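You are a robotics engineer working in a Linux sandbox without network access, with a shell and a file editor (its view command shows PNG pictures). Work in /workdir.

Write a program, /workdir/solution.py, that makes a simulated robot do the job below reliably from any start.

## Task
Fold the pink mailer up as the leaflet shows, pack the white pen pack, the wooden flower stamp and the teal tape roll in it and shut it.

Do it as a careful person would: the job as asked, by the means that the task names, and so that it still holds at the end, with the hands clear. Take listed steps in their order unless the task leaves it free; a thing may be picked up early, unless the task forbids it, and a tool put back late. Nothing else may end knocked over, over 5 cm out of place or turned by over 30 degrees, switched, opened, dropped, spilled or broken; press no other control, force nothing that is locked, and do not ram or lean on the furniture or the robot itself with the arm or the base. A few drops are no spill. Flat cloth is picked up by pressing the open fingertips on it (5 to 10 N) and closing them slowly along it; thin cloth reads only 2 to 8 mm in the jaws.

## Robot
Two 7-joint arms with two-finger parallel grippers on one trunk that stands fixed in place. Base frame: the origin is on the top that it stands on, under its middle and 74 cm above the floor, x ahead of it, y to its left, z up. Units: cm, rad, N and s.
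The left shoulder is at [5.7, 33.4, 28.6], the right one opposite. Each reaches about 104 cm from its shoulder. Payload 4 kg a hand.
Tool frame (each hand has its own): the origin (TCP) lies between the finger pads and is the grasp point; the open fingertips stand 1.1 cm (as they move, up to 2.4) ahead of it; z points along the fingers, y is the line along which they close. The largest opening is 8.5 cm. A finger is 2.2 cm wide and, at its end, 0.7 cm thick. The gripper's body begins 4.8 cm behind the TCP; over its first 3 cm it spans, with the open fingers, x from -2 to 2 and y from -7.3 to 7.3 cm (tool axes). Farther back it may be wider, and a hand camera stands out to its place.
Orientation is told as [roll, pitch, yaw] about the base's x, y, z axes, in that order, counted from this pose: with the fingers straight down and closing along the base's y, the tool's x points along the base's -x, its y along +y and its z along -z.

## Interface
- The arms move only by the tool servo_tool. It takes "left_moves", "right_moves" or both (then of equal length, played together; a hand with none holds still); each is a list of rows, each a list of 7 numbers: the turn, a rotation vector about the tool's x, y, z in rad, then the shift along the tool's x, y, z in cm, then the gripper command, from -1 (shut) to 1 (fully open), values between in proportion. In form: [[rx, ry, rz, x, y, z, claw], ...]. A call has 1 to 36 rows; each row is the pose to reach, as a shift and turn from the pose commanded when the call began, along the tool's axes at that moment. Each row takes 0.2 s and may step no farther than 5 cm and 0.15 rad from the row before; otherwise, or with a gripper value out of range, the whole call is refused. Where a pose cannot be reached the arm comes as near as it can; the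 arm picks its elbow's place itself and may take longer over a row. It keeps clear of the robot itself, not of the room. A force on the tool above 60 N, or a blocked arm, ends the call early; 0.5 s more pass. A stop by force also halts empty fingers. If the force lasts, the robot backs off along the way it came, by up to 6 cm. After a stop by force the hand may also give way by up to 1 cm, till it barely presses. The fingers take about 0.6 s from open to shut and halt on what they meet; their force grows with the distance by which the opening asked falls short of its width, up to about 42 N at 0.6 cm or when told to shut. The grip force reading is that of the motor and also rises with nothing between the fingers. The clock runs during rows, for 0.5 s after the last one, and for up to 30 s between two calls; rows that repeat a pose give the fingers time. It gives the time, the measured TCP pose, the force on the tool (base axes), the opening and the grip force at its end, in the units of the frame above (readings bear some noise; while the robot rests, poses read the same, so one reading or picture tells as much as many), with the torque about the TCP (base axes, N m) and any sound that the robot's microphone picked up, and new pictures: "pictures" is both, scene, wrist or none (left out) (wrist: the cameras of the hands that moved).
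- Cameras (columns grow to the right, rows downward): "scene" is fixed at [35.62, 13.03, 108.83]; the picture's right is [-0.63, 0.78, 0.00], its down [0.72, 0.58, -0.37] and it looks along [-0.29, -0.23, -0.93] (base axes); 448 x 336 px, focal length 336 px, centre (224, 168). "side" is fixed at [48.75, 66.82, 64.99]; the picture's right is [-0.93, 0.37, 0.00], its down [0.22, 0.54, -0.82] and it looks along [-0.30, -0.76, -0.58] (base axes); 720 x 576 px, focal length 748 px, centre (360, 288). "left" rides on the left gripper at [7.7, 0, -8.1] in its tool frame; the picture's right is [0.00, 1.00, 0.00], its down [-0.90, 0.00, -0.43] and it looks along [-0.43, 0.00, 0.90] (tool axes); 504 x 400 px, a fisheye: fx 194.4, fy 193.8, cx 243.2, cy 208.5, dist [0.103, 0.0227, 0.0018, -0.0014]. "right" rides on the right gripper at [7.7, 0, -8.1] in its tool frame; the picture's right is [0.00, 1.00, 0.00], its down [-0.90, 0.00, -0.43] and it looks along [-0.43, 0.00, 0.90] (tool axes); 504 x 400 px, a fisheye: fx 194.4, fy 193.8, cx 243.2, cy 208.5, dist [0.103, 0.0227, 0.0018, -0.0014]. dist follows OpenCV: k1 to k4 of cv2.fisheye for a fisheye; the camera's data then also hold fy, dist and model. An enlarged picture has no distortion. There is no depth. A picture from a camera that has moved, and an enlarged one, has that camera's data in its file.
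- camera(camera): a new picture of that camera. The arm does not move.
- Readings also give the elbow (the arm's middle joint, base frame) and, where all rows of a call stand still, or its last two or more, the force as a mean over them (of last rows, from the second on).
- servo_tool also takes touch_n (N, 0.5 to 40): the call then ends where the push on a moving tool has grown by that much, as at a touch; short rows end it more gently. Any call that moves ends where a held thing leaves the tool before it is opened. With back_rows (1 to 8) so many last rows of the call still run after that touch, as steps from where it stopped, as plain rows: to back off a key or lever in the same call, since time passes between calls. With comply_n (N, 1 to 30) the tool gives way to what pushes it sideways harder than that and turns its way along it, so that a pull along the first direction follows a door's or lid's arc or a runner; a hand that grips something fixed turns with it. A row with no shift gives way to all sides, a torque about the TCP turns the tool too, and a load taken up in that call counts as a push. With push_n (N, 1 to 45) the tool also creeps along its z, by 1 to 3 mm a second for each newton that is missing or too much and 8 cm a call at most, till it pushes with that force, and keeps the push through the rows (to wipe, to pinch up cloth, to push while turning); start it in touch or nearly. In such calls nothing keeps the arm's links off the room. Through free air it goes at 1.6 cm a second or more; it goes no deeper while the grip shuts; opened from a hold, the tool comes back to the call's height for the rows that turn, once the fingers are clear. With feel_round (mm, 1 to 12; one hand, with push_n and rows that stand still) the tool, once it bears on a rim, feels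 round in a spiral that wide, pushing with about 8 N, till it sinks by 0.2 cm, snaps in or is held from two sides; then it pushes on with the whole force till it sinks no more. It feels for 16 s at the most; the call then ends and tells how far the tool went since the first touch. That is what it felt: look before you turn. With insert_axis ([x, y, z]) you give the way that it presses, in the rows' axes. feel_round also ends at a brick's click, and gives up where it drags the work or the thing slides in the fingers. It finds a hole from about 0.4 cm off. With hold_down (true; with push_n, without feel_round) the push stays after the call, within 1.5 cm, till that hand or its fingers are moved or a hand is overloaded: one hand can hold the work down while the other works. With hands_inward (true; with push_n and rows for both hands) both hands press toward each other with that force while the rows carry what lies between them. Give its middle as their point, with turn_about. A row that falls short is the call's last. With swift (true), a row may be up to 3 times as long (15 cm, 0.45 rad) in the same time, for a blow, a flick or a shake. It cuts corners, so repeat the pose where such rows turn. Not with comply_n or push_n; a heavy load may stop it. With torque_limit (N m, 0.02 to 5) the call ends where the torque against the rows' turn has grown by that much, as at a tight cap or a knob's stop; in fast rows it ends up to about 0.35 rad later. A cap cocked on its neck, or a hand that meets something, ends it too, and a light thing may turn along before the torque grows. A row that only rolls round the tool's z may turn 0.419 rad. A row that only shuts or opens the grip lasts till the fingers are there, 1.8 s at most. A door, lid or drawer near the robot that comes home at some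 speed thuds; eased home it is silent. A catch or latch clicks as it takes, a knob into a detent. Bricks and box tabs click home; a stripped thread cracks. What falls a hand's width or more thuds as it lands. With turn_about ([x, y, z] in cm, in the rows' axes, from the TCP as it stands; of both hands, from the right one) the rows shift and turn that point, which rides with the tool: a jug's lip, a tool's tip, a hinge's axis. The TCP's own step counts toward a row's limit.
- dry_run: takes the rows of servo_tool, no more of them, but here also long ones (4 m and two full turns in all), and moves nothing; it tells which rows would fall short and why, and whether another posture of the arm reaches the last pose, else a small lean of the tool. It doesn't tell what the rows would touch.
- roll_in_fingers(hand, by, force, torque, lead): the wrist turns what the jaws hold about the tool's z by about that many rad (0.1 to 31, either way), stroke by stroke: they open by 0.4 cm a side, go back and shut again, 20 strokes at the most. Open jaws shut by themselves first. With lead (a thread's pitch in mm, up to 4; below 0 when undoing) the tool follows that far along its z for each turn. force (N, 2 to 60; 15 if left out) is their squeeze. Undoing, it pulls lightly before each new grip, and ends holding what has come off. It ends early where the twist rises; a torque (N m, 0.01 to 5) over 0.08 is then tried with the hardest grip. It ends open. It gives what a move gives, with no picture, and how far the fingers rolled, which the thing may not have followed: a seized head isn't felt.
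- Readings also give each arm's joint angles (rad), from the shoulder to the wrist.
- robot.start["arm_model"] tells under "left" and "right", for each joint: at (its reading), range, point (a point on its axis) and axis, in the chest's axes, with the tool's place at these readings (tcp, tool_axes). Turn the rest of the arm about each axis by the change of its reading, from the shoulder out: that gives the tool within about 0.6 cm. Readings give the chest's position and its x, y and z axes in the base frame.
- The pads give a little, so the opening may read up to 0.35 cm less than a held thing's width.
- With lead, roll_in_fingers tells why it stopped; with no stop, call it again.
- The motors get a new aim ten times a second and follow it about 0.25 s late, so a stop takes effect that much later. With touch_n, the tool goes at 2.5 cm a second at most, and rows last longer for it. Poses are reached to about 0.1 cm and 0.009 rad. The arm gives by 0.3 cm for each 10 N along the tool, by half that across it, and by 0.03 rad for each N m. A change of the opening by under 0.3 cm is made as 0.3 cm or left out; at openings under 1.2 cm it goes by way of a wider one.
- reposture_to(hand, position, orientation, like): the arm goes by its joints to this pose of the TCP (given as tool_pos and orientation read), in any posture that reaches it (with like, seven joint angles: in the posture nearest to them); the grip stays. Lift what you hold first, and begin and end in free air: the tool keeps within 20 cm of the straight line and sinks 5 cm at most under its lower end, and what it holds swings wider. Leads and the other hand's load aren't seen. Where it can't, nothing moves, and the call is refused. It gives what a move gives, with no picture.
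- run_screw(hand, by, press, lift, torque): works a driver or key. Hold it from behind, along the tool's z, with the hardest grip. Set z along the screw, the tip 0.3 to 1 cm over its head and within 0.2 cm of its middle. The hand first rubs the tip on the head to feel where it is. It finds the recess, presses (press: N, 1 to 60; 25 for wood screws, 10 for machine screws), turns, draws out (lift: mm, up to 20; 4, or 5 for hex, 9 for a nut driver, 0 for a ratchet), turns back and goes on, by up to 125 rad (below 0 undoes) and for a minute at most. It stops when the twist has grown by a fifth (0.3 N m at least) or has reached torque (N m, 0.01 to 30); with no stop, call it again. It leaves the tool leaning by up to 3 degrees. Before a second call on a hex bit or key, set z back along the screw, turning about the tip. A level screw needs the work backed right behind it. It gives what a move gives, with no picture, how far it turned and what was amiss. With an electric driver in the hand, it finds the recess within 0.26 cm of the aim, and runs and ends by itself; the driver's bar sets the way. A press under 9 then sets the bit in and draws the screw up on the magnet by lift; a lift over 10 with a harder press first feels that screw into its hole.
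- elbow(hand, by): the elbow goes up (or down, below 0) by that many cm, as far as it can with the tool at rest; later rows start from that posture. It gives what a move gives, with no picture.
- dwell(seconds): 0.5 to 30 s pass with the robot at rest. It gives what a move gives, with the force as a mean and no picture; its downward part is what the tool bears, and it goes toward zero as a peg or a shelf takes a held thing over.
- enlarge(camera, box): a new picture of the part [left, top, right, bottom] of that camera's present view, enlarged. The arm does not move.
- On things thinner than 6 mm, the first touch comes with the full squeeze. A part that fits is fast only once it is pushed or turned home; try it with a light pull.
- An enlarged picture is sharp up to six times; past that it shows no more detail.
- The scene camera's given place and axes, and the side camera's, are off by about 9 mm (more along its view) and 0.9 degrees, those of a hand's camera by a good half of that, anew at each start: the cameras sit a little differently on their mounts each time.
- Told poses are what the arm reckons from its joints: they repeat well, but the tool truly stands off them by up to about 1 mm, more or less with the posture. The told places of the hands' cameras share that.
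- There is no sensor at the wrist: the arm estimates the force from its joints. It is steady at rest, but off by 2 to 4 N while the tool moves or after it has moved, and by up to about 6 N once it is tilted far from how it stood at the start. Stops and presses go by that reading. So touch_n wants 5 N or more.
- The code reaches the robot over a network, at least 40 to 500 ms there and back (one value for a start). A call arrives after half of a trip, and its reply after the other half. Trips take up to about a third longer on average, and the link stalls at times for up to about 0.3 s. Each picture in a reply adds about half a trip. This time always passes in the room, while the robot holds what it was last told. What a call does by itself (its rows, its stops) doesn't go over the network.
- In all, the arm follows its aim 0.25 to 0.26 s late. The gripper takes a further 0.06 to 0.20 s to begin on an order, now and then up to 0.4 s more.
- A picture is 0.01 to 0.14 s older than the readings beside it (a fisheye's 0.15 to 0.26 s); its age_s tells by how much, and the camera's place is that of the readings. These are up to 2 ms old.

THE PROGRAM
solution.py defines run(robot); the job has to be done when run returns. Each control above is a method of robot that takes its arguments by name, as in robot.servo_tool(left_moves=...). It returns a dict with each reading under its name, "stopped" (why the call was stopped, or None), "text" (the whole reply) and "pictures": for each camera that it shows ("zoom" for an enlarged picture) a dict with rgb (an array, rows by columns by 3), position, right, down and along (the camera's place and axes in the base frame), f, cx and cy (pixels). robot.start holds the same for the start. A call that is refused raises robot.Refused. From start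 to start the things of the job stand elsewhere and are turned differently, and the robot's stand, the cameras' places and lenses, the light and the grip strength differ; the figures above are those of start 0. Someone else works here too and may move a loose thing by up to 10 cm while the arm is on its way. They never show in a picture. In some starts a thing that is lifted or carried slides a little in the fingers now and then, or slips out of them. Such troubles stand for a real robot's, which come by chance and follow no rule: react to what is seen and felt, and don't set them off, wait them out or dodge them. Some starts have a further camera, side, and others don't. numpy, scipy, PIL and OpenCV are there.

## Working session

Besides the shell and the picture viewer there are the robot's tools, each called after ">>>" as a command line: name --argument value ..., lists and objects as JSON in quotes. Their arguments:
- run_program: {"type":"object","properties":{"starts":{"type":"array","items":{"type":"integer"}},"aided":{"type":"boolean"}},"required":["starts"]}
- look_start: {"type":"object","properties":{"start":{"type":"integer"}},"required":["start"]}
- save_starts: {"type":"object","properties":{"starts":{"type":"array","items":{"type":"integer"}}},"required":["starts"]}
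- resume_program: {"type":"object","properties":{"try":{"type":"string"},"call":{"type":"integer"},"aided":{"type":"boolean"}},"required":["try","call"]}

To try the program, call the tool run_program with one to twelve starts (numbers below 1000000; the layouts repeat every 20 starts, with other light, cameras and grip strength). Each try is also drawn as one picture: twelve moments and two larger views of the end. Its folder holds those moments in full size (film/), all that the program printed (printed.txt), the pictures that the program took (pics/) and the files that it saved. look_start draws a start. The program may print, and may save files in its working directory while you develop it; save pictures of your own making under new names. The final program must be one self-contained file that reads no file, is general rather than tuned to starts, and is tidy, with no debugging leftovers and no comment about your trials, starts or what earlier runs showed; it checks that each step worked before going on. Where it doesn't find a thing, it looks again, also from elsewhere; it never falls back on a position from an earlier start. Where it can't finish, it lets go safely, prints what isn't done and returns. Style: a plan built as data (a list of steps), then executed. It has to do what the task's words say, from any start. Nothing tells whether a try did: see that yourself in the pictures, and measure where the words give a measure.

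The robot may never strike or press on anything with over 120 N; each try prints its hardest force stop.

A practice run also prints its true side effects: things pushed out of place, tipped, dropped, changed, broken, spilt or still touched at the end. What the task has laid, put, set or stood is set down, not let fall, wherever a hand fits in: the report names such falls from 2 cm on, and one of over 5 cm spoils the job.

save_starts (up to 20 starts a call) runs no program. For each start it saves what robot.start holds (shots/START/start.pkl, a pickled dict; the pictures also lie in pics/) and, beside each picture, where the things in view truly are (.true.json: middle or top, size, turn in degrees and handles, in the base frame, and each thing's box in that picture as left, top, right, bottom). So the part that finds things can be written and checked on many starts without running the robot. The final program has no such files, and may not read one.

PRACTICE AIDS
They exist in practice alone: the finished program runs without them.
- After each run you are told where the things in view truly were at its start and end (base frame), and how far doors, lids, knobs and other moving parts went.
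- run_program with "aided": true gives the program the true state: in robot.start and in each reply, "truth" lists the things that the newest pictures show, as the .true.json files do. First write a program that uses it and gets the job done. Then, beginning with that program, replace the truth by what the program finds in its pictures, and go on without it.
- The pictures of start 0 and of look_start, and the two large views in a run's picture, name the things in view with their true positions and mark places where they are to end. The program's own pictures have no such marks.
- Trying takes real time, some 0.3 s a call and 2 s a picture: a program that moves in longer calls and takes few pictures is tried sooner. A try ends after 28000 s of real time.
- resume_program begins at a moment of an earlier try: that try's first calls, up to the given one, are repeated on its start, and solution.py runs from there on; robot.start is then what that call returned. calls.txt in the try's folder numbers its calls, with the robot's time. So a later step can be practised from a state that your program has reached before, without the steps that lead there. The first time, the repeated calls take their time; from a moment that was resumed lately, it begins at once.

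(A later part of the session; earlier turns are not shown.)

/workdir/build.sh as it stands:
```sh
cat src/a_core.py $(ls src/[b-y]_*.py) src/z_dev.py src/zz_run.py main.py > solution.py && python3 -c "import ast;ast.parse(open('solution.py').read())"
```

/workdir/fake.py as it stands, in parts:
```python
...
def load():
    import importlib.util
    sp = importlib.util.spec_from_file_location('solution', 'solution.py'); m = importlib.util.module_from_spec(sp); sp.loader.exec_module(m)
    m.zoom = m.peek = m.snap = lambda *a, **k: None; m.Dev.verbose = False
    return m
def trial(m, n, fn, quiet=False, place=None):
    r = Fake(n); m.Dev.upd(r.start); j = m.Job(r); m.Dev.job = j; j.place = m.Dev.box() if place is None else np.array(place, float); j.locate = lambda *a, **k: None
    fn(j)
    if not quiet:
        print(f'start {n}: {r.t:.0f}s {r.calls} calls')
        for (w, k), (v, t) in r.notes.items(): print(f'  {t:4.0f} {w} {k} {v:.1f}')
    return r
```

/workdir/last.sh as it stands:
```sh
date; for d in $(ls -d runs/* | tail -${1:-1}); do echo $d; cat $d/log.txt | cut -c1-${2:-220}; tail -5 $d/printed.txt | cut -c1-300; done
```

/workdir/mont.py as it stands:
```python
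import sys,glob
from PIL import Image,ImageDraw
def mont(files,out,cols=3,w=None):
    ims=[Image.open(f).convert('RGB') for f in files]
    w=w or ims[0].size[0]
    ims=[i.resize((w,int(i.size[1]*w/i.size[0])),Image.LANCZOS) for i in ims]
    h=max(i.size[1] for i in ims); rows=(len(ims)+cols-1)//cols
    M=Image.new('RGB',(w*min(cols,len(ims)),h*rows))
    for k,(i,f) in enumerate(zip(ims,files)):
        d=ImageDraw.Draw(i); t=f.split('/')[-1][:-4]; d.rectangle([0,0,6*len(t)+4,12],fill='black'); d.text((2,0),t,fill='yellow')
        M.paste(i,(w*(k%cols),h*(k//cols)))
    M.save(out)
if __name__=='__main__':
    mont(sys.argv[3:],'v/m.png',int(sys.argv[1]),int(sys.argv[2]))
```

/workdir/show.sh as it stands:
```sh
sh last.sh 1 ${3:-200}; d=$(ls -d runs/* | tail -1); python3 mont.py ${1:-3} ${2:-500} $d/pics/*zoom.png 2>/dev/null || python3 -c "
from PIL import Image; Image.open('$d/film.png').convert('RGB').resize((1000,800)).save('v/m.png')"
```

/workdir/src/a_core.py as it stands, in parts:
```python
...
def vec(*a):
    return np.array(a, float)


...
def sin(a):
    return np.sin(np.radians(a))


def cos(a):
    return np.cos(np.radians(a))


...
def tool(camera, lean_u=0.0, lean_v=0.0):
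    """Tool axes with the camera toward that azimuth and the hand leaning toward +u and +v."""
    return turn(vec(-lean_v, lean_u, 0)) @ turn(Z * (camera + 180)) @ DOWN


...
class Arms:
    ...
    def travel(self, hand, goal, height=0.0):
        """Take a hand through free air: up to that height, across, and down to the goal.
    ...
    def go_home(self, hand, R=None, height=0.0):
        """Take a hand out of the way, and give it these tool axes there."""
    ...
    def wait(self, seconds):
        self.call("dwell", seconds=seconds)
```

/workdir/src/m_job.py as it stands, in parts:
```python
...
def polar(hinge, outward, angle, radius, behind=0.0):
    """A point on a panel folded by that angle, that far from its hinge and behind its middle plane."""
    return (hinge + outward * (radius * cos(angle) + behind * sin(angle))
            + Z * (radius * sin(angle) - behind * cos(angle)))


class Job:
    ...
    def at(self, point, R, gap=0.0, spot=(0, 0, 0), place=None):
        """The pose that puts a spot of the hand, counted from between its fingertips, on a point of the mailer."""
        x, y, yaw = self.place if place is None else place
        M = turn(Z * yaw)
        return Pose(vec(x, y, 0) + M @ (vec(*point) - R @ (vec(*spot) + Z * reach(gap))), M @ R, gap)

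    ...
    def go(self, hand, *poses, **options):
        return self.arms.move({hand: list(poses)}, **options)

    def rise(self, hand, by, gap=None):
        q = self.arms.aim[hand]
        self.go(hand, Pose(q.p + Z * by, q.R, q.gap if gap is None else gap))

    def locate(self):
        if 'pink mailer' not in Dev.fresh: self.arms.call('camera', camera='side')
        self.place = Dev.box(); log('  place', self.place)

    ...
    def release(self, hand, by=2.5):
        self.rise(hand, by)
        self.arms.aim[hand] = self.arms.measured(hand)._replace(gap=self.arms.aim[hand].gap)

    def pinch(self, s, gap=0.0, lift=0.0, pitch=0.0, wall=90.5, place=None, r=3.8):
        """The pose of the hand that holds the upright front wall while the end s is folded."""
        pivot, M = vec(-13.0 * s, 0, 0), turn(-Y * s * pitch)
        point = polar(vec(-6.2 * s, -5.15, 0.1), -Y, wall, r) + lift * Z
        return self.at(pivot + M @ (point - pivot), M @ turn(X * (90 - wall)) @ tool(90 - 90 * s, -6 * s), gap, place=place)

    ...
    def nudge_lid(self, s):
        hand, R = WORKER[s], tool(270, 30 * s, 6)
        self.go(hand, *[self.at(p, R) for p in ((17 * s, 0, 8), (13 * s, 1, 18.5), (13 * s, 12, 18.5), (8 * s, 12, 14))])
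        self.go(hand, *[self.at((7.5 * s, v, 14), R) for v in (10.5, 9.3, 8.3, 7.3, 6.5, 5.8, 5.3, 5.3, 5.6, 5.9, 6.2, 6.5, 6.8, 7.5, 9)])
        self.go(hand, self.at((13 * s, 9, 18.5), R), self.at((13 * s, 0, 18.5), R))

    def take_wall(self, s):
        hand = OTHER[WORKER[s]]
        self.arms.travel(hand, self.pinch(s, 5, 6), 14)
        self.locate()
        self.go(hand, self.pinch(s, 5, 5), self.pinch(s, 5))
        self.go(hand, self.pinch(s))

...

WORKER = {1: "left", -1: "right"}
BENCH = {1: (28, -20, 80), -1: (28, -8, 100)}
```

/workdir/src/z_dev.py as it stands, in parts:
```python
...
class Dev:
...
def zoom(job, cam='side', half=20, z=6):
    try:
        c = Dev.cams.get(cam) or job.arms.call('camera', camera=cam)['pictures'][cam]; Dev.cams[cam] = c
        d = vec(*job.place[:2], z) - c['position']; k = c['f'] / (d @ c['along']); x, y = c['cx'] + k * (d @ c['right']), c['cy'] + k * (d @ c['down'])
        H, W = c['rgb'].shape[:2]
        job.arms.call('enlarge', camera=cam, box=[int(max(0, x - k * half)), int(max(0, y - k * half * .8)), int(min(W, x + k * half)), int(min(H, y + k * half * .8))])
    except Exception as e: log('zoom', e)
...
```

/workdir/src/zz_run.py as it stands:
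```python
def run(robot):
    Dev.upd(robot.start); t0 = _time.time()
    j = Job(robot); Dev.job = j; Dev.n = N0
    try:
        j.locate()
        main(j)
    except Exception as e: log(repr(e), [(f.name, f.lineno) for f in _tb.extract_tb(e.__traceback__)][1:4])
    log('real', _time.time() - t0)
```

View /workdir/v/m.png

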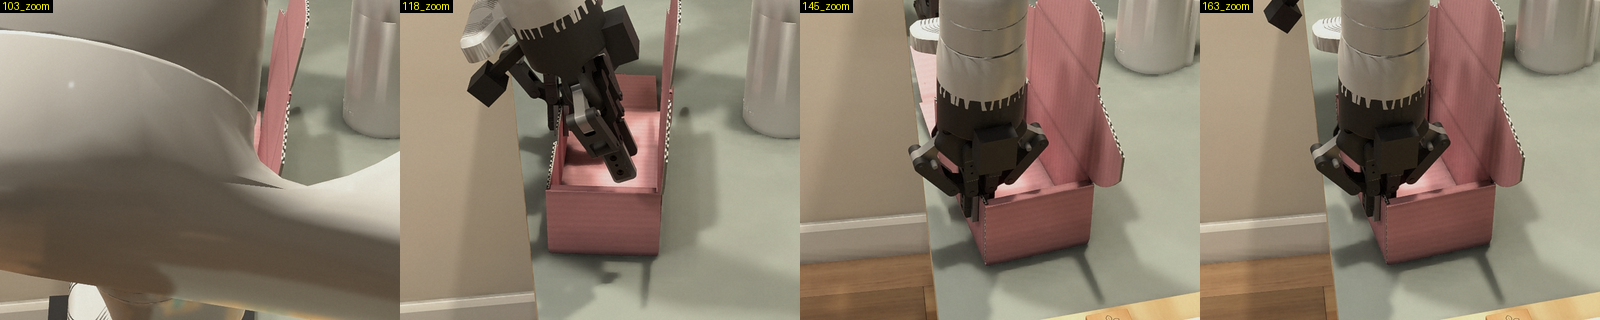

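```bash
cd /workdir
python3 - <<'E'
s=open('src/m_job.py').read()
def rep(a,b):
    global s
    assert a in s, a
    s=s.replace(a,b)
rep("tool(270, 30 * s, 6)","tool(270, 30 * s, 16)")
rep('''

WORKER =''','''
    def wing(self, s, top=153):
        hand = WORKER[s]

        def on(a, w=5.0, z=13.2):
            along, ahead = vec(s * cos(a), -sin(a), 0), vec(-s * sin(a), -cos(a), 0)
            R = tool(270, 28 * s, 6 - a / 8)
            back = 0.15 + 1.1 * abs(ahead @ R[:, 0]) + 0.75 * abs(ahead @ R[:, 1])
            return self.at(vec(8.17 * s, 5.35 + 0.6 * max(0, -cos(a)), z) + w * along - ahead * back, R)

        self.arms.travel(hand, on(-22, 5.5, 18.5), 16)
        self.go(hand, on(-22), *[on(a) for a in np.linspace(0, top, 14)])
        self.arms.wait(4)
        self.go(hand, *[on(a) for a in np.linspace(top, 60, 9)], on(55, 8))

    def hold_rim(self, s):
        hand, R = WORKER[s], tool(270 + 70 * s, 20 * s)
        self.arms.travel(hand, self.at((12 * s, -2, 10), R))
        self.go(hand, *[self.at((9.95 * s, -2, z), R) for z in (9, 8, 7.6, 7.3)])
        q = self.arms.aim[hand]
        self.go(hand, *[q] * 4, push_n=14, hold_down=True, insert_axis=list(map(float, -q.R[2])))

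    def tuck(self, s):
        hand = WORKER[s]

        def on(lid, flap, d, off=0.0):
            a = lid + flap
            R, n = tool(270, 10 * s, -a / 8), vec(0, cos(a), sin(a))
            point = polar(polar(vec(1.5 * s, 5.25, 7.48), Y, 90 + lid, 10.02), Y, 90 + a, d)
            return self.at(point + n * (0.15 + off + 1.1 * abs(n @ R[:, 0]) + 0.75 * abs(n @ R[:, 1])), R)

        self.arms.travel(hand, on(-14, 0, 9.5), 29)
        self.go(hand, on(-14, 0, 5.3), *[on(a, 3, 5.3) for a in range(0, 51, 6)])
        self.go(hand, *[on(a, 3, 5.3) for a in (58, 68, 78, 86)])
        zoom(self)
        self.go(hand, on(88, 15, 5), on(87, 35, 4.8), on(86, 52, 4.6), on(84, 66, 4.5))
        for q in ((78, 80), (68, 93), (58, 104), (47, 113), (47, 116), (54, 114), (62, 108)):
            self.go(hand, on(*q, 4.5), step=0.7)
        zoom(self)
        R = tool(270, 0, -5)
        self.go(hand, on(62, 108, 3, 1), self.at((0, -6, 15), R), self.at((0, -2.5, 15), R))
        self.go(hand, self.at((0, -2.5, 12), R), self.at((0, -3.2, 9), R), self.at((0, -3.2, 7.6), R), step=1)
        self.go(hand, self.at((0, -3.2, 7.1), R))
        self.arms.wait(5)
        self.go(hand, self.at((0, -3.2, 9), R), step=0.4)
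        self.go(hand, self.at((20 * s, -6, 16), R))


WORKER =''')
open('src/m_job.py','w').write(s)
E
cat > main.py <<'E'
N0 = 125
def main(j):
    j.place=vec(*BENCH[-1]); j.arms.aim['left']=j.pinch(-1); j.locate()
    j.go('right', j.at((-15,-1,15), tool(270,-28,-5)))
    j.wing(-1); j.hold_rim(-1); j.go('left', j.arms.aim['left']._replace(gap=3)); j.rise('left',6); j.go('left', j.at((16,-6,14), tool(200,15))); j.wing(1); zoom(j); j.tuck(1); j.release('right'); j.arms.wait(8); zoom(j)
E
sh build.sh; cat > k1.py <<'E'
from fake import *
m=load()
def f(j):
    j.arms.go_home("right",m.tool(10)); j.arms.go_home("left",m.tool(280)); j.take_wall(-1); m.main(j)
trial(m,7,f,place=m.BENCH[-1])
E
python3 k1.py
```

```text
start 7: 131s 37 calls
    11  right reposture 0.0
    21  left reposture 0.0
    28 wing:413 R joint4 0.5
    30 wing:414 right REACH -1.7
    30 wing:414 R joint4 0.0
    62 wing:413 left reposture 0.0
    62 wing:413 L joint3 0.0
    62 wing:413 L joint4 0.7
    64 wing:414 left REACH -1.0
    64 wing:414 L joint3 0.0
    64 wing:414 L joint4 0.0
    86 tuck:434 left reposture 0.0
```

```bash
cd /workdir; sed -i 's|R = tool(270, 28 \* s, 6 - a / 8)|R = tool(270, 18 * s, -8 - a / 16)|' src/m_job.py; sh build.sh; python3 k1.py
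```

```text
start 7: 110s 35 calls
    11  right reposture 0.0
    21  left reposture 0.0
```

>>> resume_program --try "043_start7" --call 125 --aided true

```text
start 7: the program ran to its end; ended at 417 s after 41 calls; force stops 0; side effects: mailer on the floor; picture: runs/044_start7/film.png
truly, at the start (base frame, cm): pink mailer middle [22.4, -19.7, 0.2], turned 72.0 degrees; white pen pack middle [9.0, 14.7, 1.8], turned 95.0 degrees; pink mailer inside top [22.0, -19.5, 0.3], turned 72.0 degrees; wooden flower stamp middle [21.9, 14.0, 1.8], turned -175.0 degrees; teal tape roll middle [29.3, 18.2, 1.7], turned 95.0 degrees; pink mailer right inner wall middle [28.6, 0.2, 0.2], turned to 0.0 degrees (shut 90.0, open 0.0); pink mailer right wall top middle [27.5, -3.5, 0.2], turned to 0.0 degrees (shut 90.0, open 0.0); pink mailer front wall middle [30.7, -22.3, 0.2], turned to -0.0 degrees (shut 90.0, open 0.0); pink mailer right front ear middle [34.0, -11.5, 0.2], turned to -0.0 degrees (shut 90.0, open 0.0); pink mailer right outer wall middle [26.3, -7.3, 0.2], turned to -0.0 degrees (shut 90.0, open 0.0); pink mailer left front ear middle [27.2, -33.0, 0.2], turned to -0.0 degrees (shut 90.0, open 0.0); order board middle [17.0, 15.5, 0.5], turned 95.0 degrees; pink mailer right back ear middle [17.5, -6.3, 0.2], turned to 0.0 degrees (shut 90.0, open 0.0); pink mailer left outer wall middle [18.4, -32.1, 0.2], turned to -0.0 degrees (shut 90.0, open 0.0); pink mailer left wall top middle [17.2, -35.9, 0.2], turned to 0.0 degrees (shut 90.0, open 0.0)
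truly, at the end (base frame, cm): pink mailer middle [107.0, -51.7, -68.7], turned -43.0 degrees; white pen pack middle [9.0, 14.7, 1.8], turned 95.0 degrees; wooden flower stamp middle [21.9, 14.0, 1.8], turned -175.0 degrees; teal tape roll middle [29.3, 18.2, 1.7], turned 95.0 degrees; order board middle [17.0, 15.5, 0.5], turned 95.0 degrees
truly, parts that move: pink mailer right inner wall turns from 90 (shut) to 0 (open) degrees: 0 at the start, 0 to 109.3 on the way, 93.8 at the end; pink mailer right wall top turns from 90 (shut) to 0 (open) degrees: 0 at the start, 0 to 92.2 on the way, 85.6 at the end; pink mailer front wall turns from 90 (shut) to 0 (open) degrees: -0 at the start, -0 to 90.3 on the way, 90.1 at the end; pink mailer right front ear turns from 90 (shut) to 0 (open) degrees: -0 at the start, -0 to 92.8 on the way, 89.5 at the end; pink mailer right outer wall turns from 90 (shut) to 0 (open) degrees: -0 at the start, -0 to 90.4 on the way, 89.6 at the end; pink mailer left front ear turns from 90 (shut) to 0 (open) degrees: -0 at the start, -0.1 to 158.8 on the way, 89.5 at the end; pink mailer right back ear turns from 90 (shut) to 0 (open) degrees: 0 at the start, -14.8 to 155.5 on the way, 89.5 at the end; pink mailer left outer wall turns from 90 (shut) to 0 (open) degrees: -0 at the start, -0 to 90.3 on the way, 89.6 at the end
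```

```bash
cd /workdir; sh show.sh 4 400 150
```

```text
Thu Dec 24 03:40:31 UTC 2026
runs/044_start7
  place [27.7  -8.2  99.11]
  place [27.7  -8.2  99.11]
#126 323s R(-15.0,-0.9,15.0|0.0) F(4,0,2) d(0.0,0.0,0|0) bw=89 fw=90 lwt=92 rbe=90 rfe=90 riw=93 row=90 rwt=86
#128 329s R(-4.3,2.5,13.2|0.0) F(1,2,1) d(0.0,0.1,-0|1) liw=87 llw=153 l=-3 riw=94 bw-
#129 334s L(6.3,-5.1,3.9|0.3) F(1,1,1) R(-4.3,2.4,13.2|0.0) F(1,2,1) d(0.0,0.1,0|1) llw=152
#130 337s R(-13.9,-0.3,13.1|0.0) F(3,1,-1) d(0.0,0.0,0|1) bw=90 llw=89 low=90 l-
#132 344s rep right 0.08 
#134 347s R(-9.9,-2.1,7.3|0.0) F(1,1,4) d(0.1,-0.0,1|0) lbe=90 lfe=90 bw- rbe-
#135 349s R(-9.9,-2.1,7.2|0.0) F(2,0,11) d(0.1,-0.0,1|0) 
#136 350s L(6.3,-5.1,4.0|3.0) F(0,1,0) d(0.1,-0.0,1|0) 
#137 352s L(6.3,-5.1,10.0|3.0) F(-1,2,0) d(0.1,-0.0,1|0) 
#138 353s L(15.8,-5.9,13.9|0.0) F(-0,1,1) d(0.1,-0.0,1|0) bw=90 l=-3 rfe- riw- row-
#140 360s L(4.2,2.7,13.3|0.0) F(-0,0,-0) d(0.9,-3.2,-17|4) bw=91 l=12 rlw=2 fw-
#141 365s L(4.2,2.7,13.2|0.0) F(-0,0,-1) R(-9.9,-2.1,7.1|0.0) F(2,1,14) d(0.8,-3.3,-18|4) 
#142 368s L(13.9,-0.3,13.2|0.0) F(-1,2,-1) d(1.2,-4.3,-26|0) fw=90 l=3 bw-
#146 376s L(1.3,-5.5,18.3|0.0) F(-1,1,2) d(0.3,-6.9,-20|13) bw=91 l=4 lwt-
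#147 378s L(1.3,-9.7,8.7|0.0) F(-0,1,0) d(-42.9,-61.1,-147|70) bw- fw- lbe- lfe- liw- llw- low- l- rlw- rwt- >> heard: thud
#149 380s L(1.3,-7.5,5.1|0.0) F(-1,-1,2) d(-55.5,-71.4,-142|90) 
#150 381s L(1.4,-6.9,5.7|0.0) F(-1,-1,-0) d(-55.5,-71.4,-142|90) 
#151 383s L(1.3,-6.2,7.2|0.0) F(-2,-0,-1) d(-55.5,-71.4,-142|90) 
#152 384s L(1.3,-5.4,8.8|0.0) F(-1,0,-1) d(-55.5,-71.4,-142|90) 
#153 386s L(1.4,-4.3,10.4|0.0) F(-1,-1,-2) d(-55.5,-71.4,-142|90) 
#154 387s L(1.4,-4.2,10.3|0.0) F(-0,0,-1) d(-55.5,-71.4,-142|90) 
#155 388s L(1.4,-4.6,9.1|0.0) F(-1,1,0) d(-55.5,-71.4,-142|90) 
#156 390s L(1.3,-5.2,7.9|0.0) F(-0,1,1) d(-55.5,-71.4,-142|90) 
#158 392s L(-0.1,-2.2,15.0|0.0) F(0,-0,0) d(-55.5,-71.4,-142|90) 
#159 395s L(-0.1,-2.9,7.6|0.0) F(-0,-1,1) d(-55.5,-71.4,-142|90) 
#160 396s L(-0.1,-2.9,7.0|0.0) F(1,-1,1) d(-55.5,-71.4,-142|90) 
#161 402s L(-0.1,-2.9,7.1|0.0) F(1,-1,1) R(-9.9,-2.0,5.4|0.0) F(2,1,4) d(-55.5,-71.4,-142|90) 
#162 404s L(-0.2,-2.9,9.0|0.0) F(1,-1,-0) d(-55.5,-71.4,-142|90) 
#163 406s L(19.9,-5.9,16.0|0.0) F(-1,-1,-0) d(-55.5,-71.4,-142|90) 
#164 407s R(-9.9,-2.0,7.9|0.0) F(2,-2,3) d(-55.5,-71.4,-142|90) 
#165 416s L(19.8,-5.9,16.0|0.0) F(-1,-1,-0) R(-9.9,-2.0,7.9|0.0) F(3,-1,3) d(-55.5,-71.4,-142|90) 
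real 188.21364998817444
```

View /workdir/v/m.png

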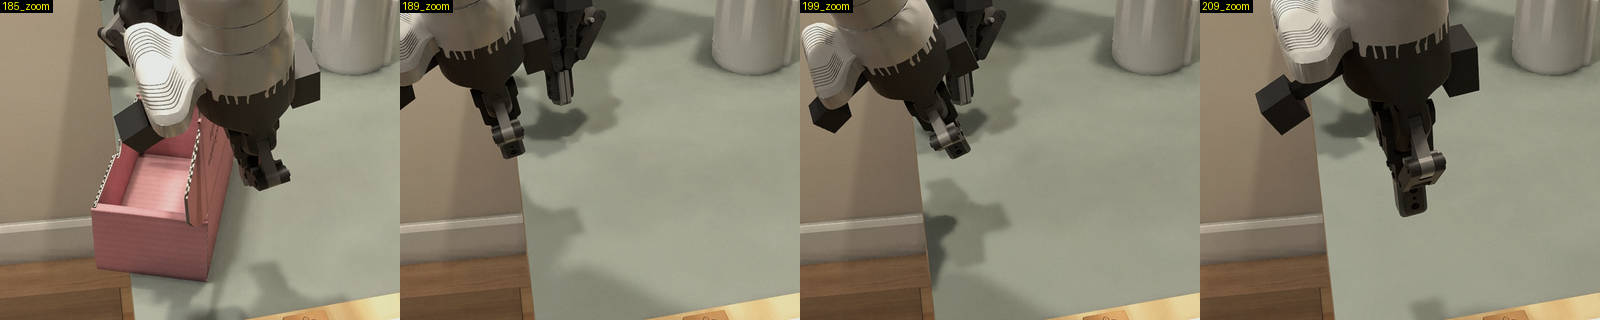

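```bash
cd /workdir; python3 - <<'E'
s=open('src/m_job.py').read()
a=s.index('    def hold_rim('); b=s.index('    def tuck(')
s=s[:a]+'''    def hold_rim(self, s):
        hand, R = WORKER[s], tool(270 + 90 * s, 20 * s)
        self.arms.travel(hand, self.at((12 * s, -0.3, 10), R, 7))
        self.go(hand, *[self.at((9.7 * s, -0.3, z), R, 7) for z in (9, 8, 7.6, 7.3)])
        q = self.arms.aim[hand]
        self.go(hand, *[q] * 4, push_n=22, hold_down=True, insert_axis=list(map(float, -q.R[2])))

'''+s[b:]
open('src/m_job.py','w').write(s)
E
cat > main.py <<'E'
N0 = 133
def main(j):
    j.place=vec(*BENCH[-1]); j.arms.aim['left']=j.pinch(-1); j.locate()
    j.hold_rim(-1); j.go('left', j.arms.aim['left']._replace(gap=3)); j.rise('left',6); j.go('left', j.at((16,-8,14), tool(200,15))); j.wing(1); zoom(j)
    if Dev.T['pink mailer right lid wing']['now']<80: return
    j.tuck(1); j.release('right'); j.arms.wait(8); zoom(j)
E
sh build.sh
```

```text
(no output)
```

>>> resume_program --try "044_start7" --call 133 --aided true

```text
start 7: the program ran to its end; ended at 420 s after 35 calls; force stops 0; side effects: none; picture: runs/045_start7/film.png
truly, at the start (base frame, cm): pink mailer middle [22.4, -19.7, 0.2], turned 72.0 degrees; white pen pack middle [9.0, 14.7, 1.8], turned 95.0 degrees; pink mailer inside top [22.0, -19.5, 0.3], turned 72.0 degrees; wooden flower stamp middle [21.9, 14.0, 1.8], turned -175.0 degrees; teal tape roll middle [29.3, 18.2, 1.7], turned 95.0 degrees; pink mailer right inner wall middle [28.6, 0.2, 0.2], turned to 0.0 degrees (shut 90.0, open 0.0); pink mailer right wall top middle [27.5, -3.5, 0.2], turned to 0.0 degrees (shut 90.0, open 0.0); pink mailer front wall middle [30.7, -22.3, 0.2], turned to -0.0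 degrees (shut 90.0, open 0.0); pink mailer right front ear middle [34.0, -11.5, 0.2], turned to -0.0 degrees (shut 90.0, open 0.0); pink mailer right outer wall middle [26.3, -7.3, 0.2], turned to -0.0 degrees (shut 90.0, open 0.0); pink mailer left front ear middle [27.2, -33.0, 0.2], turned to -0.0 degrees (shut 90.0, open 0.0); order board middle [17.0, 15.5, 0.5], turned 95.0 degrees; pink mailer right back ear middle [17.5, -6.3, 0.2], turned to 0.0 degrees (shut 90.0, open 0.0); pink mailer left outer wall middle [18.4, -32.1, 0.2], turned to -0.0 degrees (shut 90.0, open 0.0); pink mailer left wall top middle [17.2, -35.9, 0.2], turned to 0.0 degrees (shut 90.0, open 0.0)
truly, at the end (base frame, cm): pink mailer middle [27.2, -8.1, 0.2], turned 102.0 degrees; white pen pack middle [9.0, 14.7, 1.8], turned 95.0 degrees; pink mailer inside top [26.8, -8.2, 0.3], turned 102.0 degrees; wooden flower stamp middle [21.9, 14.0, 1.8], turned -175.0 degrees; teal tape roll middle [29.3, 18.2, 1.7], turned 95.0 degrees; pink mailer left lid wing middle [29.5, -16.0, 8.0], turned to 88.9 degrees (shut 90.0, open 0.0); pink mailer left wall top middle [29.1, -16.9, 7.4], turned to 92.2 degrees (shut 90.0, open 0.0); pink mailer left outer wall middle [29.2, -17.2, 3.8], turned to 89.6 degrees (shut 90.0, open 0.0); pink mailer left inner wall middle [29.0, -16.5, 3.9], turned to 87.2 degrees (shut 90.0, open 0.0); pink mailer left front ear middle [31.9, -16.3, 3.6], turned to 89.9 degrees (shut 90.0, open 0.0); pink mailer lid middle [26.3, -8.3, 10.3], turned to 54.5 degrees (shut 90.0, open 0.0); pink mailer tuck flap middle [33.4, -6.8, 14.1], turned to 16.5 degrees (shut 90.0, open 0.0); pink mailer front wall middle [32.2, -7.0, 3.8], turned to 90.7 degrees (shut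 90.0, open 0.0); pink mailer back wall middle [22.2, -9.2, 3.8], turned to 91.0 degrees (shut 90.0, open 0.0); pink mailer right lid wing middle [26.0, 0.0, 8.0], turned to 89.9 degrees (shut 90.0, open 0.0); pink mailer right wall top middle [25.3, 0.7, 7.5], turned to 84.9 degrees (shut 90.0, open 0.0)
truly, parts that move: pink mailer right inner wall turns from 90 (shut) to 0 (open) degrees: 0 at the start, 0 to 94.5 on the way, 94.5 at the end; pink mailer right wall top turns from 90 (shut) to 0 (open) degrees: 0 at the start, 0 to 86.1 on the way, 84.9 at the end; pink mailer front wall turns from 90 (shut) to 0 (open) degrees: -0 at the start, -0 to 91.1 on the way, 90.7 at the end; pink mailer right front ear turns from 90 (shut) to 0 (open) degrees: -0 at the start, -0 to 89.5 on the way, 89.5 at the end; pink mailer right outer wall turns from 90 (shut) to 0 (open) degrees: -0 at the start, -0 to 89.6 on the way, 89.6 at the end; pink mailer left front ear turns from 90 (shut) to 0 (open) degrees: -0 at the start, -0 to 90 on the way, 89.9 at the end; pink mailer right back ear turns from 90 (shut) to 0 (open) degrees: 0 at the start, 0 to 0 on the way, 0 at the end; pink mailer left outer wall turns from 90 (shut) to 0 (open) degrees: -0 at the start, -0 to 90.3 on the way, 89.6 at the end
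```

```bash
cd /workdir; sh show.sh 4 400 150
```

```text
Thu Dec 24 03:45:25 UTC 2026
runs/045_start7
  place [27.7  -8.2  99.11]
  place [27.7  -8.2  99.11]
#135 349s R(-9.7,-0.3,7.4|7.1) F(3,1,5) d(0.1,-0.0,0|0) fw=90 lbe=90 lfe=90 liw=87 llw=89 low=90 lwt=92 l=-3 riw=94 row=90 rwt=86
#136 351s R(-9.7,-0.4,7.4|7.2) F(4,1,23) d(0.1,-0.0,0|0) 
#137 352s L(6.3,-5.1,3.9|3.0) F(-1,1,0) d(0.1,-0.0,0|0) 
#138 353s L(6.3,-5.2,10.0|3.0) F(0,1,0) d(0.1,-0.0,1|0) l-
#139 355s L(15.8,-7.9,14.0|0.0) F(-2,1,-1) d(0.1,-0.0,1|0) bw=90 l=-3 riw- row-
#141 362s L(4.3,2.7,13.2|0.0) F(0,-1,-1) d(0.1,-0.0,-0|2) l=-4 riw=94 rlw=156 rwt=85 bw- fw-
#142 367s L(4.3,2.6,13.3|0.0) F(0,-1,-1) R(-9.8,-0.4,7.4|7.2) F(1,1,22) d(0.1,-0.0,-0|1) rlw=155
#143 370s L(13.8,-0.3,13.3|0.0) F(-1,2,-0) d(0.1,-0.0,0|0) fw=90 l=-3 rlw=90 row=90 riw-
#147 377s L(1.3,-5.4,18.2|0.0) F(1,2,2) d(0.1,-0.0,0|0) bw=91 l=46 tf=4 lbe- row-
#148 379s L(1.3,-9.8,8.7|0.0) F(-1,2,2) d(0.1,-0.1,0|0) l=85 rfe=90 rlw-
#150 381s L(1.4,-8.1,5.4|0.0) F(1,-8,8) d(0.1,0.2,2|0) fw=91 l=87 rlw=90 tf=45 bw-
#151 383s L(1.3,-7.5,5.9|0.0) F(-0,-7,2) d(0.2,0.5,3|0) tf=43
#152 384s L(1.3,-6.2,7.3|0.0) F(-2,-1,0) d(0.2,0.6,3|0) tf=23
#153 386s L(1.4,-5.4,8.9|0.0) F(-1,-0,0) d(0.2,0.6,3|0) l=81
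#154 387s L(1.3,-4.4,10.4|0.0) F(-1,-1,-1) d(0.2,0.6,3|0) l=74
#155 388s L(1.4,-4.1,10.3|0.0) F(-2,-1,-0) d(0.2,0.6,3|0) l=75
#156 390s L(1.3,-4.6,9.2|0.0) F(0,-1,2) d(0.2,0.5,3|0) l=80
#157 391s L(1.3,-5.2,7.9|0.0) F(-3,1,1) d(0.2,0.5,3|0) l=86
#159 394s L(-0.1,-2.3,15.0|0.0) F(0,-1,2) d(0.2,0.5,3|0) bw=91 l=53 tf=21 rfe-
#160 397s L(-0.2,-2.9,7.9|0.0) F(1,1,8) d(0.2,0.5,3|0) l=88 tf=19
#161 398s L(-0.2,-3.0,7.8|0.0) F(3,1,17) d(0.2,0.5,3|0) fw=90 tf=14
#162 404s L(-0.2,-3.0,7.8|0.0) F(2,0,16) R(-9.7,-0.2,7.3|7.3) F(1,3,21) d(0.2,0.5,3|0) fw=91
#163 406s L(-0.1,-2.9,9.0|0.0) F(-1,0,0) d(0.2,0.5,3|0) l=81 tf=16
#164 408s L(19.9,-5.9,16.0|0.0) F(-1,1,-0) d(0.2,0.5,3|0) l=54
#165 409s R(-9.6,-0.3,9.0|6.8) F(1,0,1) d(0.2,0.5,3|0)  >> stopped in row 1 (right hand): the held thing left the tool; the commanded pose is now the 
#166 410s R(-9.6,-0.3,9.9|7.1) F(2,1,1) d(0.2,0.5,3|0) 
#167 419s L(19.8,-5.9,16.0|0.0) F(-1,1,-0) R(-9.6,-0.3,9.9|7.1) F(2,1,2) d(0.2,0.5,3|0) 
real 176.83921647071838
```

View /workdir/v/m.png

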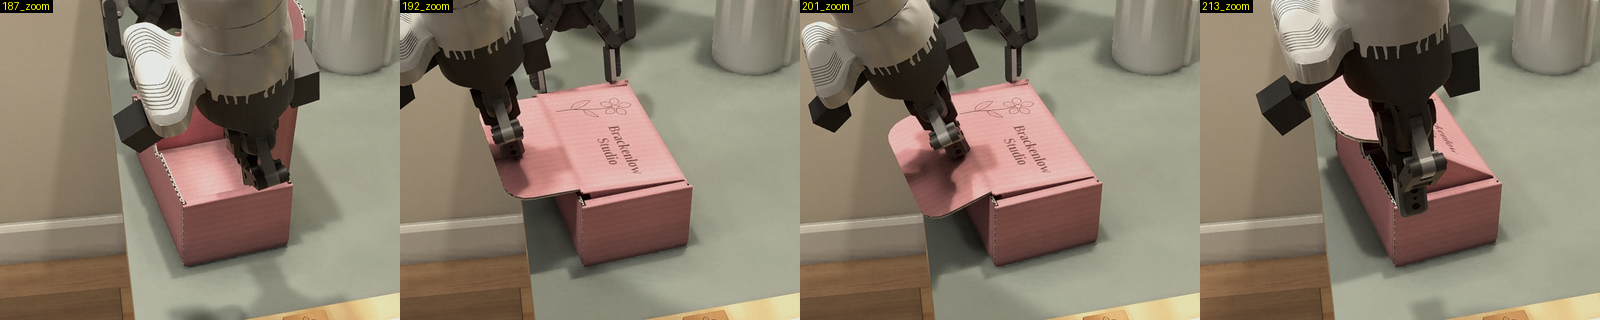

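```bash
cd /workdir; python3 - <<'E'
s=open('src/m_job.py').read()
a=s.index('    def tuck('); b=s.index('WORKER = ')
s=s[:a]+'''    def tuck(self, s):
        hand = WORKER[s]

        def on(lid, flap, lean, gap=3.6, d=4.3, off=0.0):
            a = lid + flap
            point = polar(polar(vec(4.5 * s, 5.2, 7.48), Y, 90 + lid, 10.02), Y, 90 + a, d, 0.15 + off + 0.35 * abs(cos(a - lean)))
            return self.at(point, tool(90 + 90 * s, 0, -lean), gap, (0, s * (max(gap, 0.3) / 2 + 0.35), 0))

        self.arms.travel(hand, on(0, 0, 0, 6, 9, 3.3), 26)
        self.go(hand, on(0, 0, 0, 6, off=3.3), on(0, 0, 0, 6, off=2.85))
        self.go(hand, on(0, 0, 0, 0))
        self.go(hand, *[on(-30 * t, 85 * t, 55 * t, 0) for t in np.linspace(0, 1, 11)])
        zoom(self)
        self.go(hand, *[on(-30, 85, 55, gap) for gap in (0.9, 1.5, 2.1, 2.7, 3.2, 3.6)])
        for q in (((-22, 87, 45), (-15, 88, 35), (-7, 89, 25), (0, 90, 15)), ((10, 90, 10), (20, 90, 10), (30, 90, 12)), ((40, 90, 15), (50, 91, 18), (60, 93, 22)),
                  ((50, 101, 22), (42, 109, 22)), ((41, 116, 22),), ((52, 114, 22),), ((62, 109, 22),)):
            self.go(hand, *[on(*p) for p in q], step=1)
        zoom(self)
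        R = tool(90 + 90 * s, 0, -5)
        self.go(hand, on(62, 108, 22, 3.6, 2, 1), self.at((2 * s, -7, 15), R), self.at((2 * s, -2.5, 15), R))
        self.go(hand, self.at((2 * s, -2.5, 12), R), self.at((2 * s, -3.2, 9), R), self.at((2 * s, -3.2, 7.6), R), step=1)
        self.go(hand, self.at((2 * s, -3.2, 7.1), R))
        self.arms.wait(5)
        self.go(hand, self.at((2 * s, -3.2, 9), R), step=0.4)
        self.go(hand, self.at((20 * s, -6, 16), R))


'''+s[b:]
open('src/m_job.py','w').write(s)
E
cat > main.py <<'E'
N0 = 143
def main(j):
    j.arms.aim['right']=j.arms.aim['right']._replace(gap=7)
    j.tuck(1); j.release('right'); j.arms.wait(8); zoom(j)
E
sh build.sh; cat > k1.py <<'E'
from fake import *
m=load()
def f(j):
    j.arms.go_home("right",m.tool(10)); j.arms.go_home("left",m.tool(280)); j.take_wall(-1); j.wing(-1); j.hold_rim(-1); j.wing(1); m.main(j)
trial(m,7,f,place=m.BENCH[-1])
E
python3 k1.py
```

```text
start 7: 120s 33 calls
    11  right reposture 0.0
    21  left reposture 0.0
    50 hold_rim:420 right reposture 0.0
```

>>> resume_program --try "045_start7" --call 143 --aided true

```text
start 7: the program ran to its end; ended at 428 s after 26 calls; force stops 0; side effects: order board was pushed out of place; mailer flap is still touched; picture: runs/046_start7/film.png
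truly, at the start (base frame, cm): pink mailer middle [22.4, -19.7, 0.2], turned 72.0 degrees; white pen pack middle [9.0, 14.7, 1.8], turned 95.0 degrees; pink mailer inside top [22.0, -19.5, 0.3], turned 72.0 degrees; wooden flower stamp middle [21.9, 14.0, 1.8], turned -175.0 degrees; teal tape roll middle [29.3, 18.2, 1.7], turned 95.0 degrees; pink mailer right inner wall middle [28.6, 0.2, 0.2], turned to 0.0 degrees (shut 90.0, open 0.0); pink mailer right wall top middle [27.5, -3.5, 0.2], turned to 0.0 degrees (shut 90.0, open 0.0); pink mailer front wall middle [30.7, -22.3, 0.2], turned to -0.0 degrees (shut 90.0, open 0.0); pink mailer right front ear middle [34.0, -11.5, 0.2], turned to -0.0 degrees (shut 90.0, open 0.0); pink mailer right outer wall middle [26.3, -7.3, 0.2], turned to -0.0 degrees (shut 90.0, open 0.0); pink mailer left front ear middle [27.2, -33.0, 0.2], turned to -0.0 degrees (shut 90.0, open 0.0); order board middle [17.0, 15.5, 0.5], turned 95.0 degrees; pink mailer right back ear middle [17.5, -6.3, 0.2], turned to 0.0 degrees (shut 90.0, open 0.0); pink mailer left outer wall middle [18.4, -32.1, 0.2], turned to -0.0 degrees (shut 90.0, open 0.0); pink mailer left wall top middle [17.2, -35.9, 0.2], turned to 0.0 degrees (shut 90.0, open 0.0)
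truly, at the end (base frame, cm): pink mailer middle [28.8, 9.8, 0.8], turned 100.0 degrees; white pen pack middle [9.2, 19.6, 1.8], turned 114.0 degrees; pink mailer inside top [28.4, 9.8, 0.9], turned 100.0 degrees; wooden flower stamp middle [21.7, 22.9, 1.8], turned -157.0 degrees; teal tape roll middle [27.4, 29.1, 1.7], turned 113.0 degrees; pink mailer tuck flap middle [30.8, 10.6, 18.3], turned to -40.8 degrees (shut 90.0, open 0.0); pink mailer lid middle [27.1, 9.8, 11.5], turned to 45.5 degrees (shut 90.0, open 0.0); pink mailer right lid wing middle [27.5, 18.1, 9.4], turned to 89.7 degrees (shut 90.0, open 0.0); pink mailer right wall top middle [27.1, 18.9, 7.9], turned to 84.0 degrees (shut 90.0, open 0.0); pink mailer left lid wing middle [30.4, 1.9, 9.8], turned to 88.9 degrees (shut 90.0, open 0.0); pink mailer front wall middle [33.8, 10.8, 4.5], turned to 89.4 degrees (shut 90.0, open 0.0); pink mailer left wall top middle [30.2, 1.1, 8.3], turned to 92.1 degrees (shut 90.0, open 0.0); pink mailer right inner wall middle [27.2, 18.4, 4.4], turned to 95.4 degrees (shut 90.0, open 0.0); pink mailer back wall middle [23.7, 9.0, 4.4], turned to 90.4 degrees (shut 90.0, open 0.0); pink mailer right outer wall middle [27.1, 19.1, 4.2], turned to 89.6 degrees (shut 90.0, open 0.0); pink mailer left inner wall middle [30.2, 1.4, 4.7], turned to 87.4 degrees (shut 90.0, open 0.0)
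truly, parts that move: pink mailer right inner wall turns from 90 (shut) to 0 (open) degrees: 0 at the start, 0 to 95.4 on the way, 95.4 at the end; pink mailer right wall top turns from 90 (shut) to 0 (open) degrees: 0 at the start, 0 to 85.9 on the way, 84 at the end; pink mailer front wall turns from 90 (shut) to 0 (open) degrees: -0 at the start, -0 to 90.1 on the way, 89.4 at the end; pink mailer right front ear turns from 90 (shut) to 0 (open) degrees: -0 at the start, -0 to 89.5 on the way, 89.5 at the end; pink mailer right outer wall turns from 90 (shut) to 0 (open) degrees: -0 at the start, -0 to 89.6 on the way, 89.6 at the end; pink mailer left front ear turns from 90 (shut) to 0 (open) degrees: -0 at the start, -0 to 91.1 on the way, 91.1 at the end; pink mailer right back ear turns from 90 (shut) to 0 (open) degrees: 0 at the start, 0 to 0 on the way, 0 at the end; pink mailer left outer wall turns from 90 (shut) to 0 (open) degrees: -0 at the start, -0 to 90.4 on the way, 90.4 at the end
```

```bash
cd /workdir; sh show.sh 4 400 150
```

```text
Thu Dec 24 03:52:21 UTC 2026
runs/046_start7
  place [27.7  -8.1  99.11]
#145 374s L(4.4,5.2,21.7|6.0) F(-1,2,1) d(0.0,0.0,0|0) bw=90 fw=90 lbe=90 lfe=90 liw=87 llw=89 low=90 lwt=92 l=-3 rlw=90
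#146 376s L(4.4,5.2,21.6|0.3) F(-1,-1,0) d(0.0,0.0,0|0) l-
#147 379s L(4.5,6.7,18.8|0.3) F(1,-0,4) d(0.0,0.0,1|0) bw=86 lbe=89 l=-23 tf=81
#150 382s L(4.4,5.7,17.2|3.6) F(-1,-0,0) d(0.0,0.0,1|0) lbe=90 rwt=85 tf=45 bw- l-
#151 385s L(4.4,-1.1,17.2|3.7) F(-1,1,4) d(0.0,0.0,1|0) bw=91 l=18 tf=38 rwt-
#152 387s L(4.5,-5.8,13.8|3.8) F(-1,0,5) d(0.0,0.0,1|0) l=52 rwt=85 tf=2 bw-
#153 390s L(4.5,-7.8,8.0|3.7) F(-1,-1,3) d(0.0,0.0,1|0) l=85 tf=-21
#154 392s L(4.5,-6.2,10.7|3.7) F(-1,-1,0) d(0.0,0.1,1|0) l=71 tf=-11 >> stopped in row 4 (left hand): the held thing left the tool; the commanded pose
#155 394s L(4.5,-6.0,10.5|3.7) F(-1,-4,2) d(0.0,0.1,1|0) l=72 tf=-12
#156 395s L(4.5,-5.6,10.4|3.7) F(-0,-5,4) d(0.0,0.2,2|0) l=73 tf=-14
#157 396s L(4.5,-6.2,8.8|3.7) F(1,-2,4) d(0.0,0.2,2|0) l=82 tf=-24
#158 397s L(4.5,-6.7,7.2|3.7) F(1,0,3) d(0.0,0.2,2|0) l=88 tf=-33
#160 401s L(2.4,-5.5,15.0|0.5) F(3,-1,2) d(0.5,-1.1,-7|5) l=63 rwt=84 tf=-58 >> stopped in row 5 (right hand): the held thing left the tool; the comma
#161 403s L(2.3,-3.0,15.1|0.3) F(8,-5,5) d(1.1,0.3,0|12) lbe=91 lfe=91 l=77 tf=-64
#162 406s L(2.3,-3.9,8.3|0.3) F(12,-4,18) d(0.2,1.2,0|0) fw=89 l=92 rfe=89 tf=-88 rlw-
#163 407s L(2.1,-3.8,7.9|0.3) F(11,-3,20) d(0.2,1.2,0|0) rfe=90
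#164 413s L(2.1,-3.8,7.9|0.3) F(11,-3,20) R(-10.3,0.1,5.2|7.1) F(-13,4,-2) d(0.2,1.2,0|0) 
#165 415s L(2.4,-3.6,8.9|0.3) F(8,-3,1) d(0.4,1.3,0|0) l=87 rlw=90 tf=-83 rfe-
#166 417s L(19.9,-5.8,15.9|0.3) F(-3,-0,-0) d(17.5,-3.9,1|2) bw=90 l=46 rfe=90 riw=95 row=90 tf=-41 lbe- lfe- liw- low-
#167 418s R(-9.8,-0.3,7.8|7.0) F(0,0,2) d(17.5,-3.9,1|2) 
#168 427s L(19.9,-5.8,15.9|0.3) F(-2,-0,-1) R(-9.8,-0.3,7.7|7.0) F(0,0,3) d(17.5,-3.9,1|2) 
real 173.0251808166504
```

View /workdir/v/m.png

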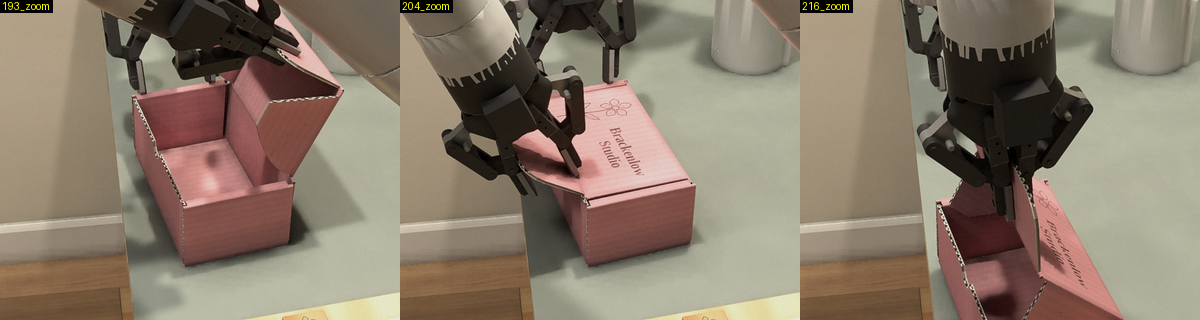

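```bash
cd /workdir; python3 - <<'E'
s=open('src/m_job.py').read()
a=s.index('    def tuck('); b=s.index('WORKER = ')
s=s[:a]+'''    def on_flap(self, s, lid, flap, lean, d=4.3, off=0.0, gap=0.0):
        point = polar(polar(vec(4.5 * s, 5.2, 7.48), Y, 90 + lid, 10.02), Y, 90 + lid + flap, d, off)
        return self.at(point, tool(90 + 90 * s, 0, -lean), gap)

    def crease_flap(self, s):
        hand = WORKER[s]
        on = lambda lid, flap, **k: self.on_flap(s, lid, flap, lid + flap, **k)
        self.arms.travel(hand, on(0, 0, d=9, gap=6), 26)
        self.go(hand, on(0, 0, gap=6))
        self.go(hand, on(0, 0))
        self.go(hand, *[on(-35 * t, 92 * t) for t in np.linspace(0, 1, 11)])
        self.arms.wait(2)
        self.go(hand, on(-20, 75), on(-8, 60), on(3, 50))
        self.go(hand, on(3, 50, gap=2.5))
        self.go(hand, on(3, 50, d=9, gap=2.5), self.on_flap(s, 3, 50, 30, 8.5, 3.5))

    def tuck(self, s):
        hand = WORKER[s]
        on = lambda lid, flap, lean, d=4.5, off=0: self.on_flap(s, lid, flap, lean, d, off + 0.15 + 0.75 * abs(cos(lid + flap - lean)))
        self.go(hand, on(0, 50, 5, off=3))
        for q in (((0, 50, 5), (0, 60, 5), (0, 70, 5)), ((1, 80, 5), (4, 88, 5)), ((10, 90, 8), (20, 90, 10), (30, 90, 12)), ((40, 90, 15), (50, 91, 18), (60, 93, 22)),
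                  ((50, 101, 22), (42, 109, 22)), ((41, 116, 22),), ((52, 114, 22),), ((62, 109, 22),)):
            self.go(hand, *[on(*p) for p in q], step=1)
        zoom(self)
        R = tool(90 + 90 * s, 0, -5)
        self.go(hand, on(62, 108, 22, 2, 1), self.at((4 * s, -5, 15), R), self.at((4 * s, -2.5, 15), R))
        self.go(hand, self.at((4 * s, -2.5, 12), R), self.at((4 * s, -3.2, 9), R), self.at((4 * s, -3.2, 7.6), R), step=1)
        self.go(hand, self.at((4 * s, -3.2, 7.1), R))
        self.arms.wait(5)
        self.go(hand, self.at((4 * s, -3.2, 9), R), step=0.4)
        self.go(hand, self.at((4 * s, -3.2, 18), R), self.at((20 * s, -6, 18), R))


'''+s[b:]
open('src/m_job.py','w').write(s)
E
cat > main.py <<'E'
N0 = 143
def main(j):
    j.arms.aim['right']=j.arms.aim['right']._replace(gap=7)
    j.crease_flap(1); j.tuck(1); j.release('right'); j.arms.wait(15); zoom(j)
E
sh build.sh; python3 k1.py
```

```text
start 7: 135s 37 calls
    11  right reposture 0.0
    21  left reposture 0.0
    50 hold_rim:420 right reposture 0.0
```

>>> resume_program --try "045_start7" --call 143 --aided true

```text
start 7: the program ran to its end; ended at 441 s after 29 calls; force stops 0; side effects: mailer left dust is still touched; picture: runs/047_start7/film.png
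truly, at the start (base frame, cm): pink mailer middle [22.4, -19.7, 0.2], turned 72.0 degrees; white pen pack middle [9.0, 14.7, 1.8], turned 95.0 degrees; pink mailer inside top [22.0, -19.5, 0.3], turned 72.0 degrees; wooden flower stamp middle [21.9, 14.0, 1.8], turned -175.0 degrees; teal tape roll middle [29.3, 18.2, 1.7], turned 95.0 degrees; pink mailer right inner wall middle [28.6, 0.2, 0.2], turned to 0.0 degrees (shut 90.0, open 0.0); pink mailer right wall top middle [27.5, -3.5, 0.2], turned to 0.0 degrees (shut 90.0, open 0.0); pink mailer front wall middle [30.7, -22.3, 0.2], turned to -0.0 degrees (shut 90.0, open 0.0); pink mailer right front ear middle [34.0, -11.5, 0.2], turned to -0.0 degrees (shut 90.0, open 0.0); pink mailer right outer wall middle [26.3, -7.3, 0.2], turned to -0.0 degrees (shut 90.0, open 0.0); pink mailer left front ear middle [27.2, -33.0, 0.2], turned to -0.0 degrees (shut 90.0, open 0.0); order board middle [17.0, 15.5, 0.5], turned 95.0 degrees; pink mailer right back ear middle [17.5, -6.3, 0.2], turned to 0.0 degrees (shut 90.0, open 0.0); pink mailer left outer wall middle [18.4, -32.1, 0.2], turned to -0.0 degrees (shut 90.0, open 0.0); pink mailer left wall top middle [17.2, -35.9, 0.2], turned to 0.0 degrees (shut 90.0, open 0.0)
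truly, at the end (base frame, cm): pink mailer middle [25.2, -8.2, 0.2], turned 114.0 degrees; white pen pack middle [9.0, 14.7, 1.8], turned 95.0 degrees; pink mailer inside top [24.8, -8.4, 0.3], turned 114.0 degrees; wooden flower stamp middle [21.9, 14.0, 1.8], turned -175.0 degrees; teal tape roll middle [29.3, 18.2, 1.7], turned 95.0 degrees; pink mailer left wall top middle [28.8, -16.4, 7.4], turned to 92.2 degrees (shut 90.0, open 0.0); pink mailer left lid wing middle [28.9, -15.6, 8.3], turned to 88.9 degrees (shut 90.0, open 0.0); pink mailer left outer wall middle [29.0, -16.8, 3.8], turned to 89.6 degrees (shut 90.0, open 0.0); pink mailer left inner wall middle [28.7, -16.1, 3.9], turned to 87.2 degrees (shut 90.0, open 0.0); pink mailer lid middle [24.2, -8.6, 10.5], turned to 51.8 degrees (shut 90.0, open 0.0); pink mailer tuck flap middle [30.6, -5.8, 12.5], turned to 56.0 degrees (shut 90.0, open 0.0); pink mailer back wall middle [20.5, -10.3, 3.8], turned to 90.7 degrees (shut 90.0, open 0.0); pink mailer front wall middle [29.8, -6.1, 3.8], turned to 90.6 degrees (shut 90.0, open 0.0); pink mailer right lid wing middle [22.3, -0.5, 8.3], turned to 89.8 degrees (shut 90.0, open 0.0); pink mailer right wall top middle [21.5, 0.0, 7.5], turned to 84.3 degrees (shut 90.0, open 0.0); pink mailer right inner wall middle [21.7, -0.3, 4.0], turned to 95.1 degrees (shut 90.0, open 0.0)
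truly, parts that move: pink mailer right inner wall turns from 90 (shut) to 0 (open) degrees: 0 at the start, 0 to 95.1 on the way, 95.1 at the end; pink mailer right wall top turns from 90 (shut) to 0 (open) degrees: 0 at the start, 0 to 85.3 on the way, 84.3 at the end; pink mailer front wall turns from 90 (shut) to 0 (open) degrees: -0 at the start, -0 to 91 on the way, 90.6 at the end; pink mailer right front ear turns from 90 (shut) to 0 (open) degrees: -0 at the start, -0 to 89.5 on the way, 89.5 at the end; pink mailer right outer wall turns from 90 (shut) to 0 (open) degrees: -0 at the start, -0 to 89.6 on the way, 89.6 at the end; pink mailer left front ear turns from 90 (shut) to 0 (open) degrees: -0 at the start, -0 to -0 on the way, -0 at the end; pink mailer right back ear turns from 90 (shut) to 0 (open) degrees: 0 at the start, 0 to 0 on the way, 0 at the end; pink mailer left outer wall turns from 90 (shut) to 0 (open) degrees: -0 at the start, -0 to 90.1 on the way, 89.6 at the end
```

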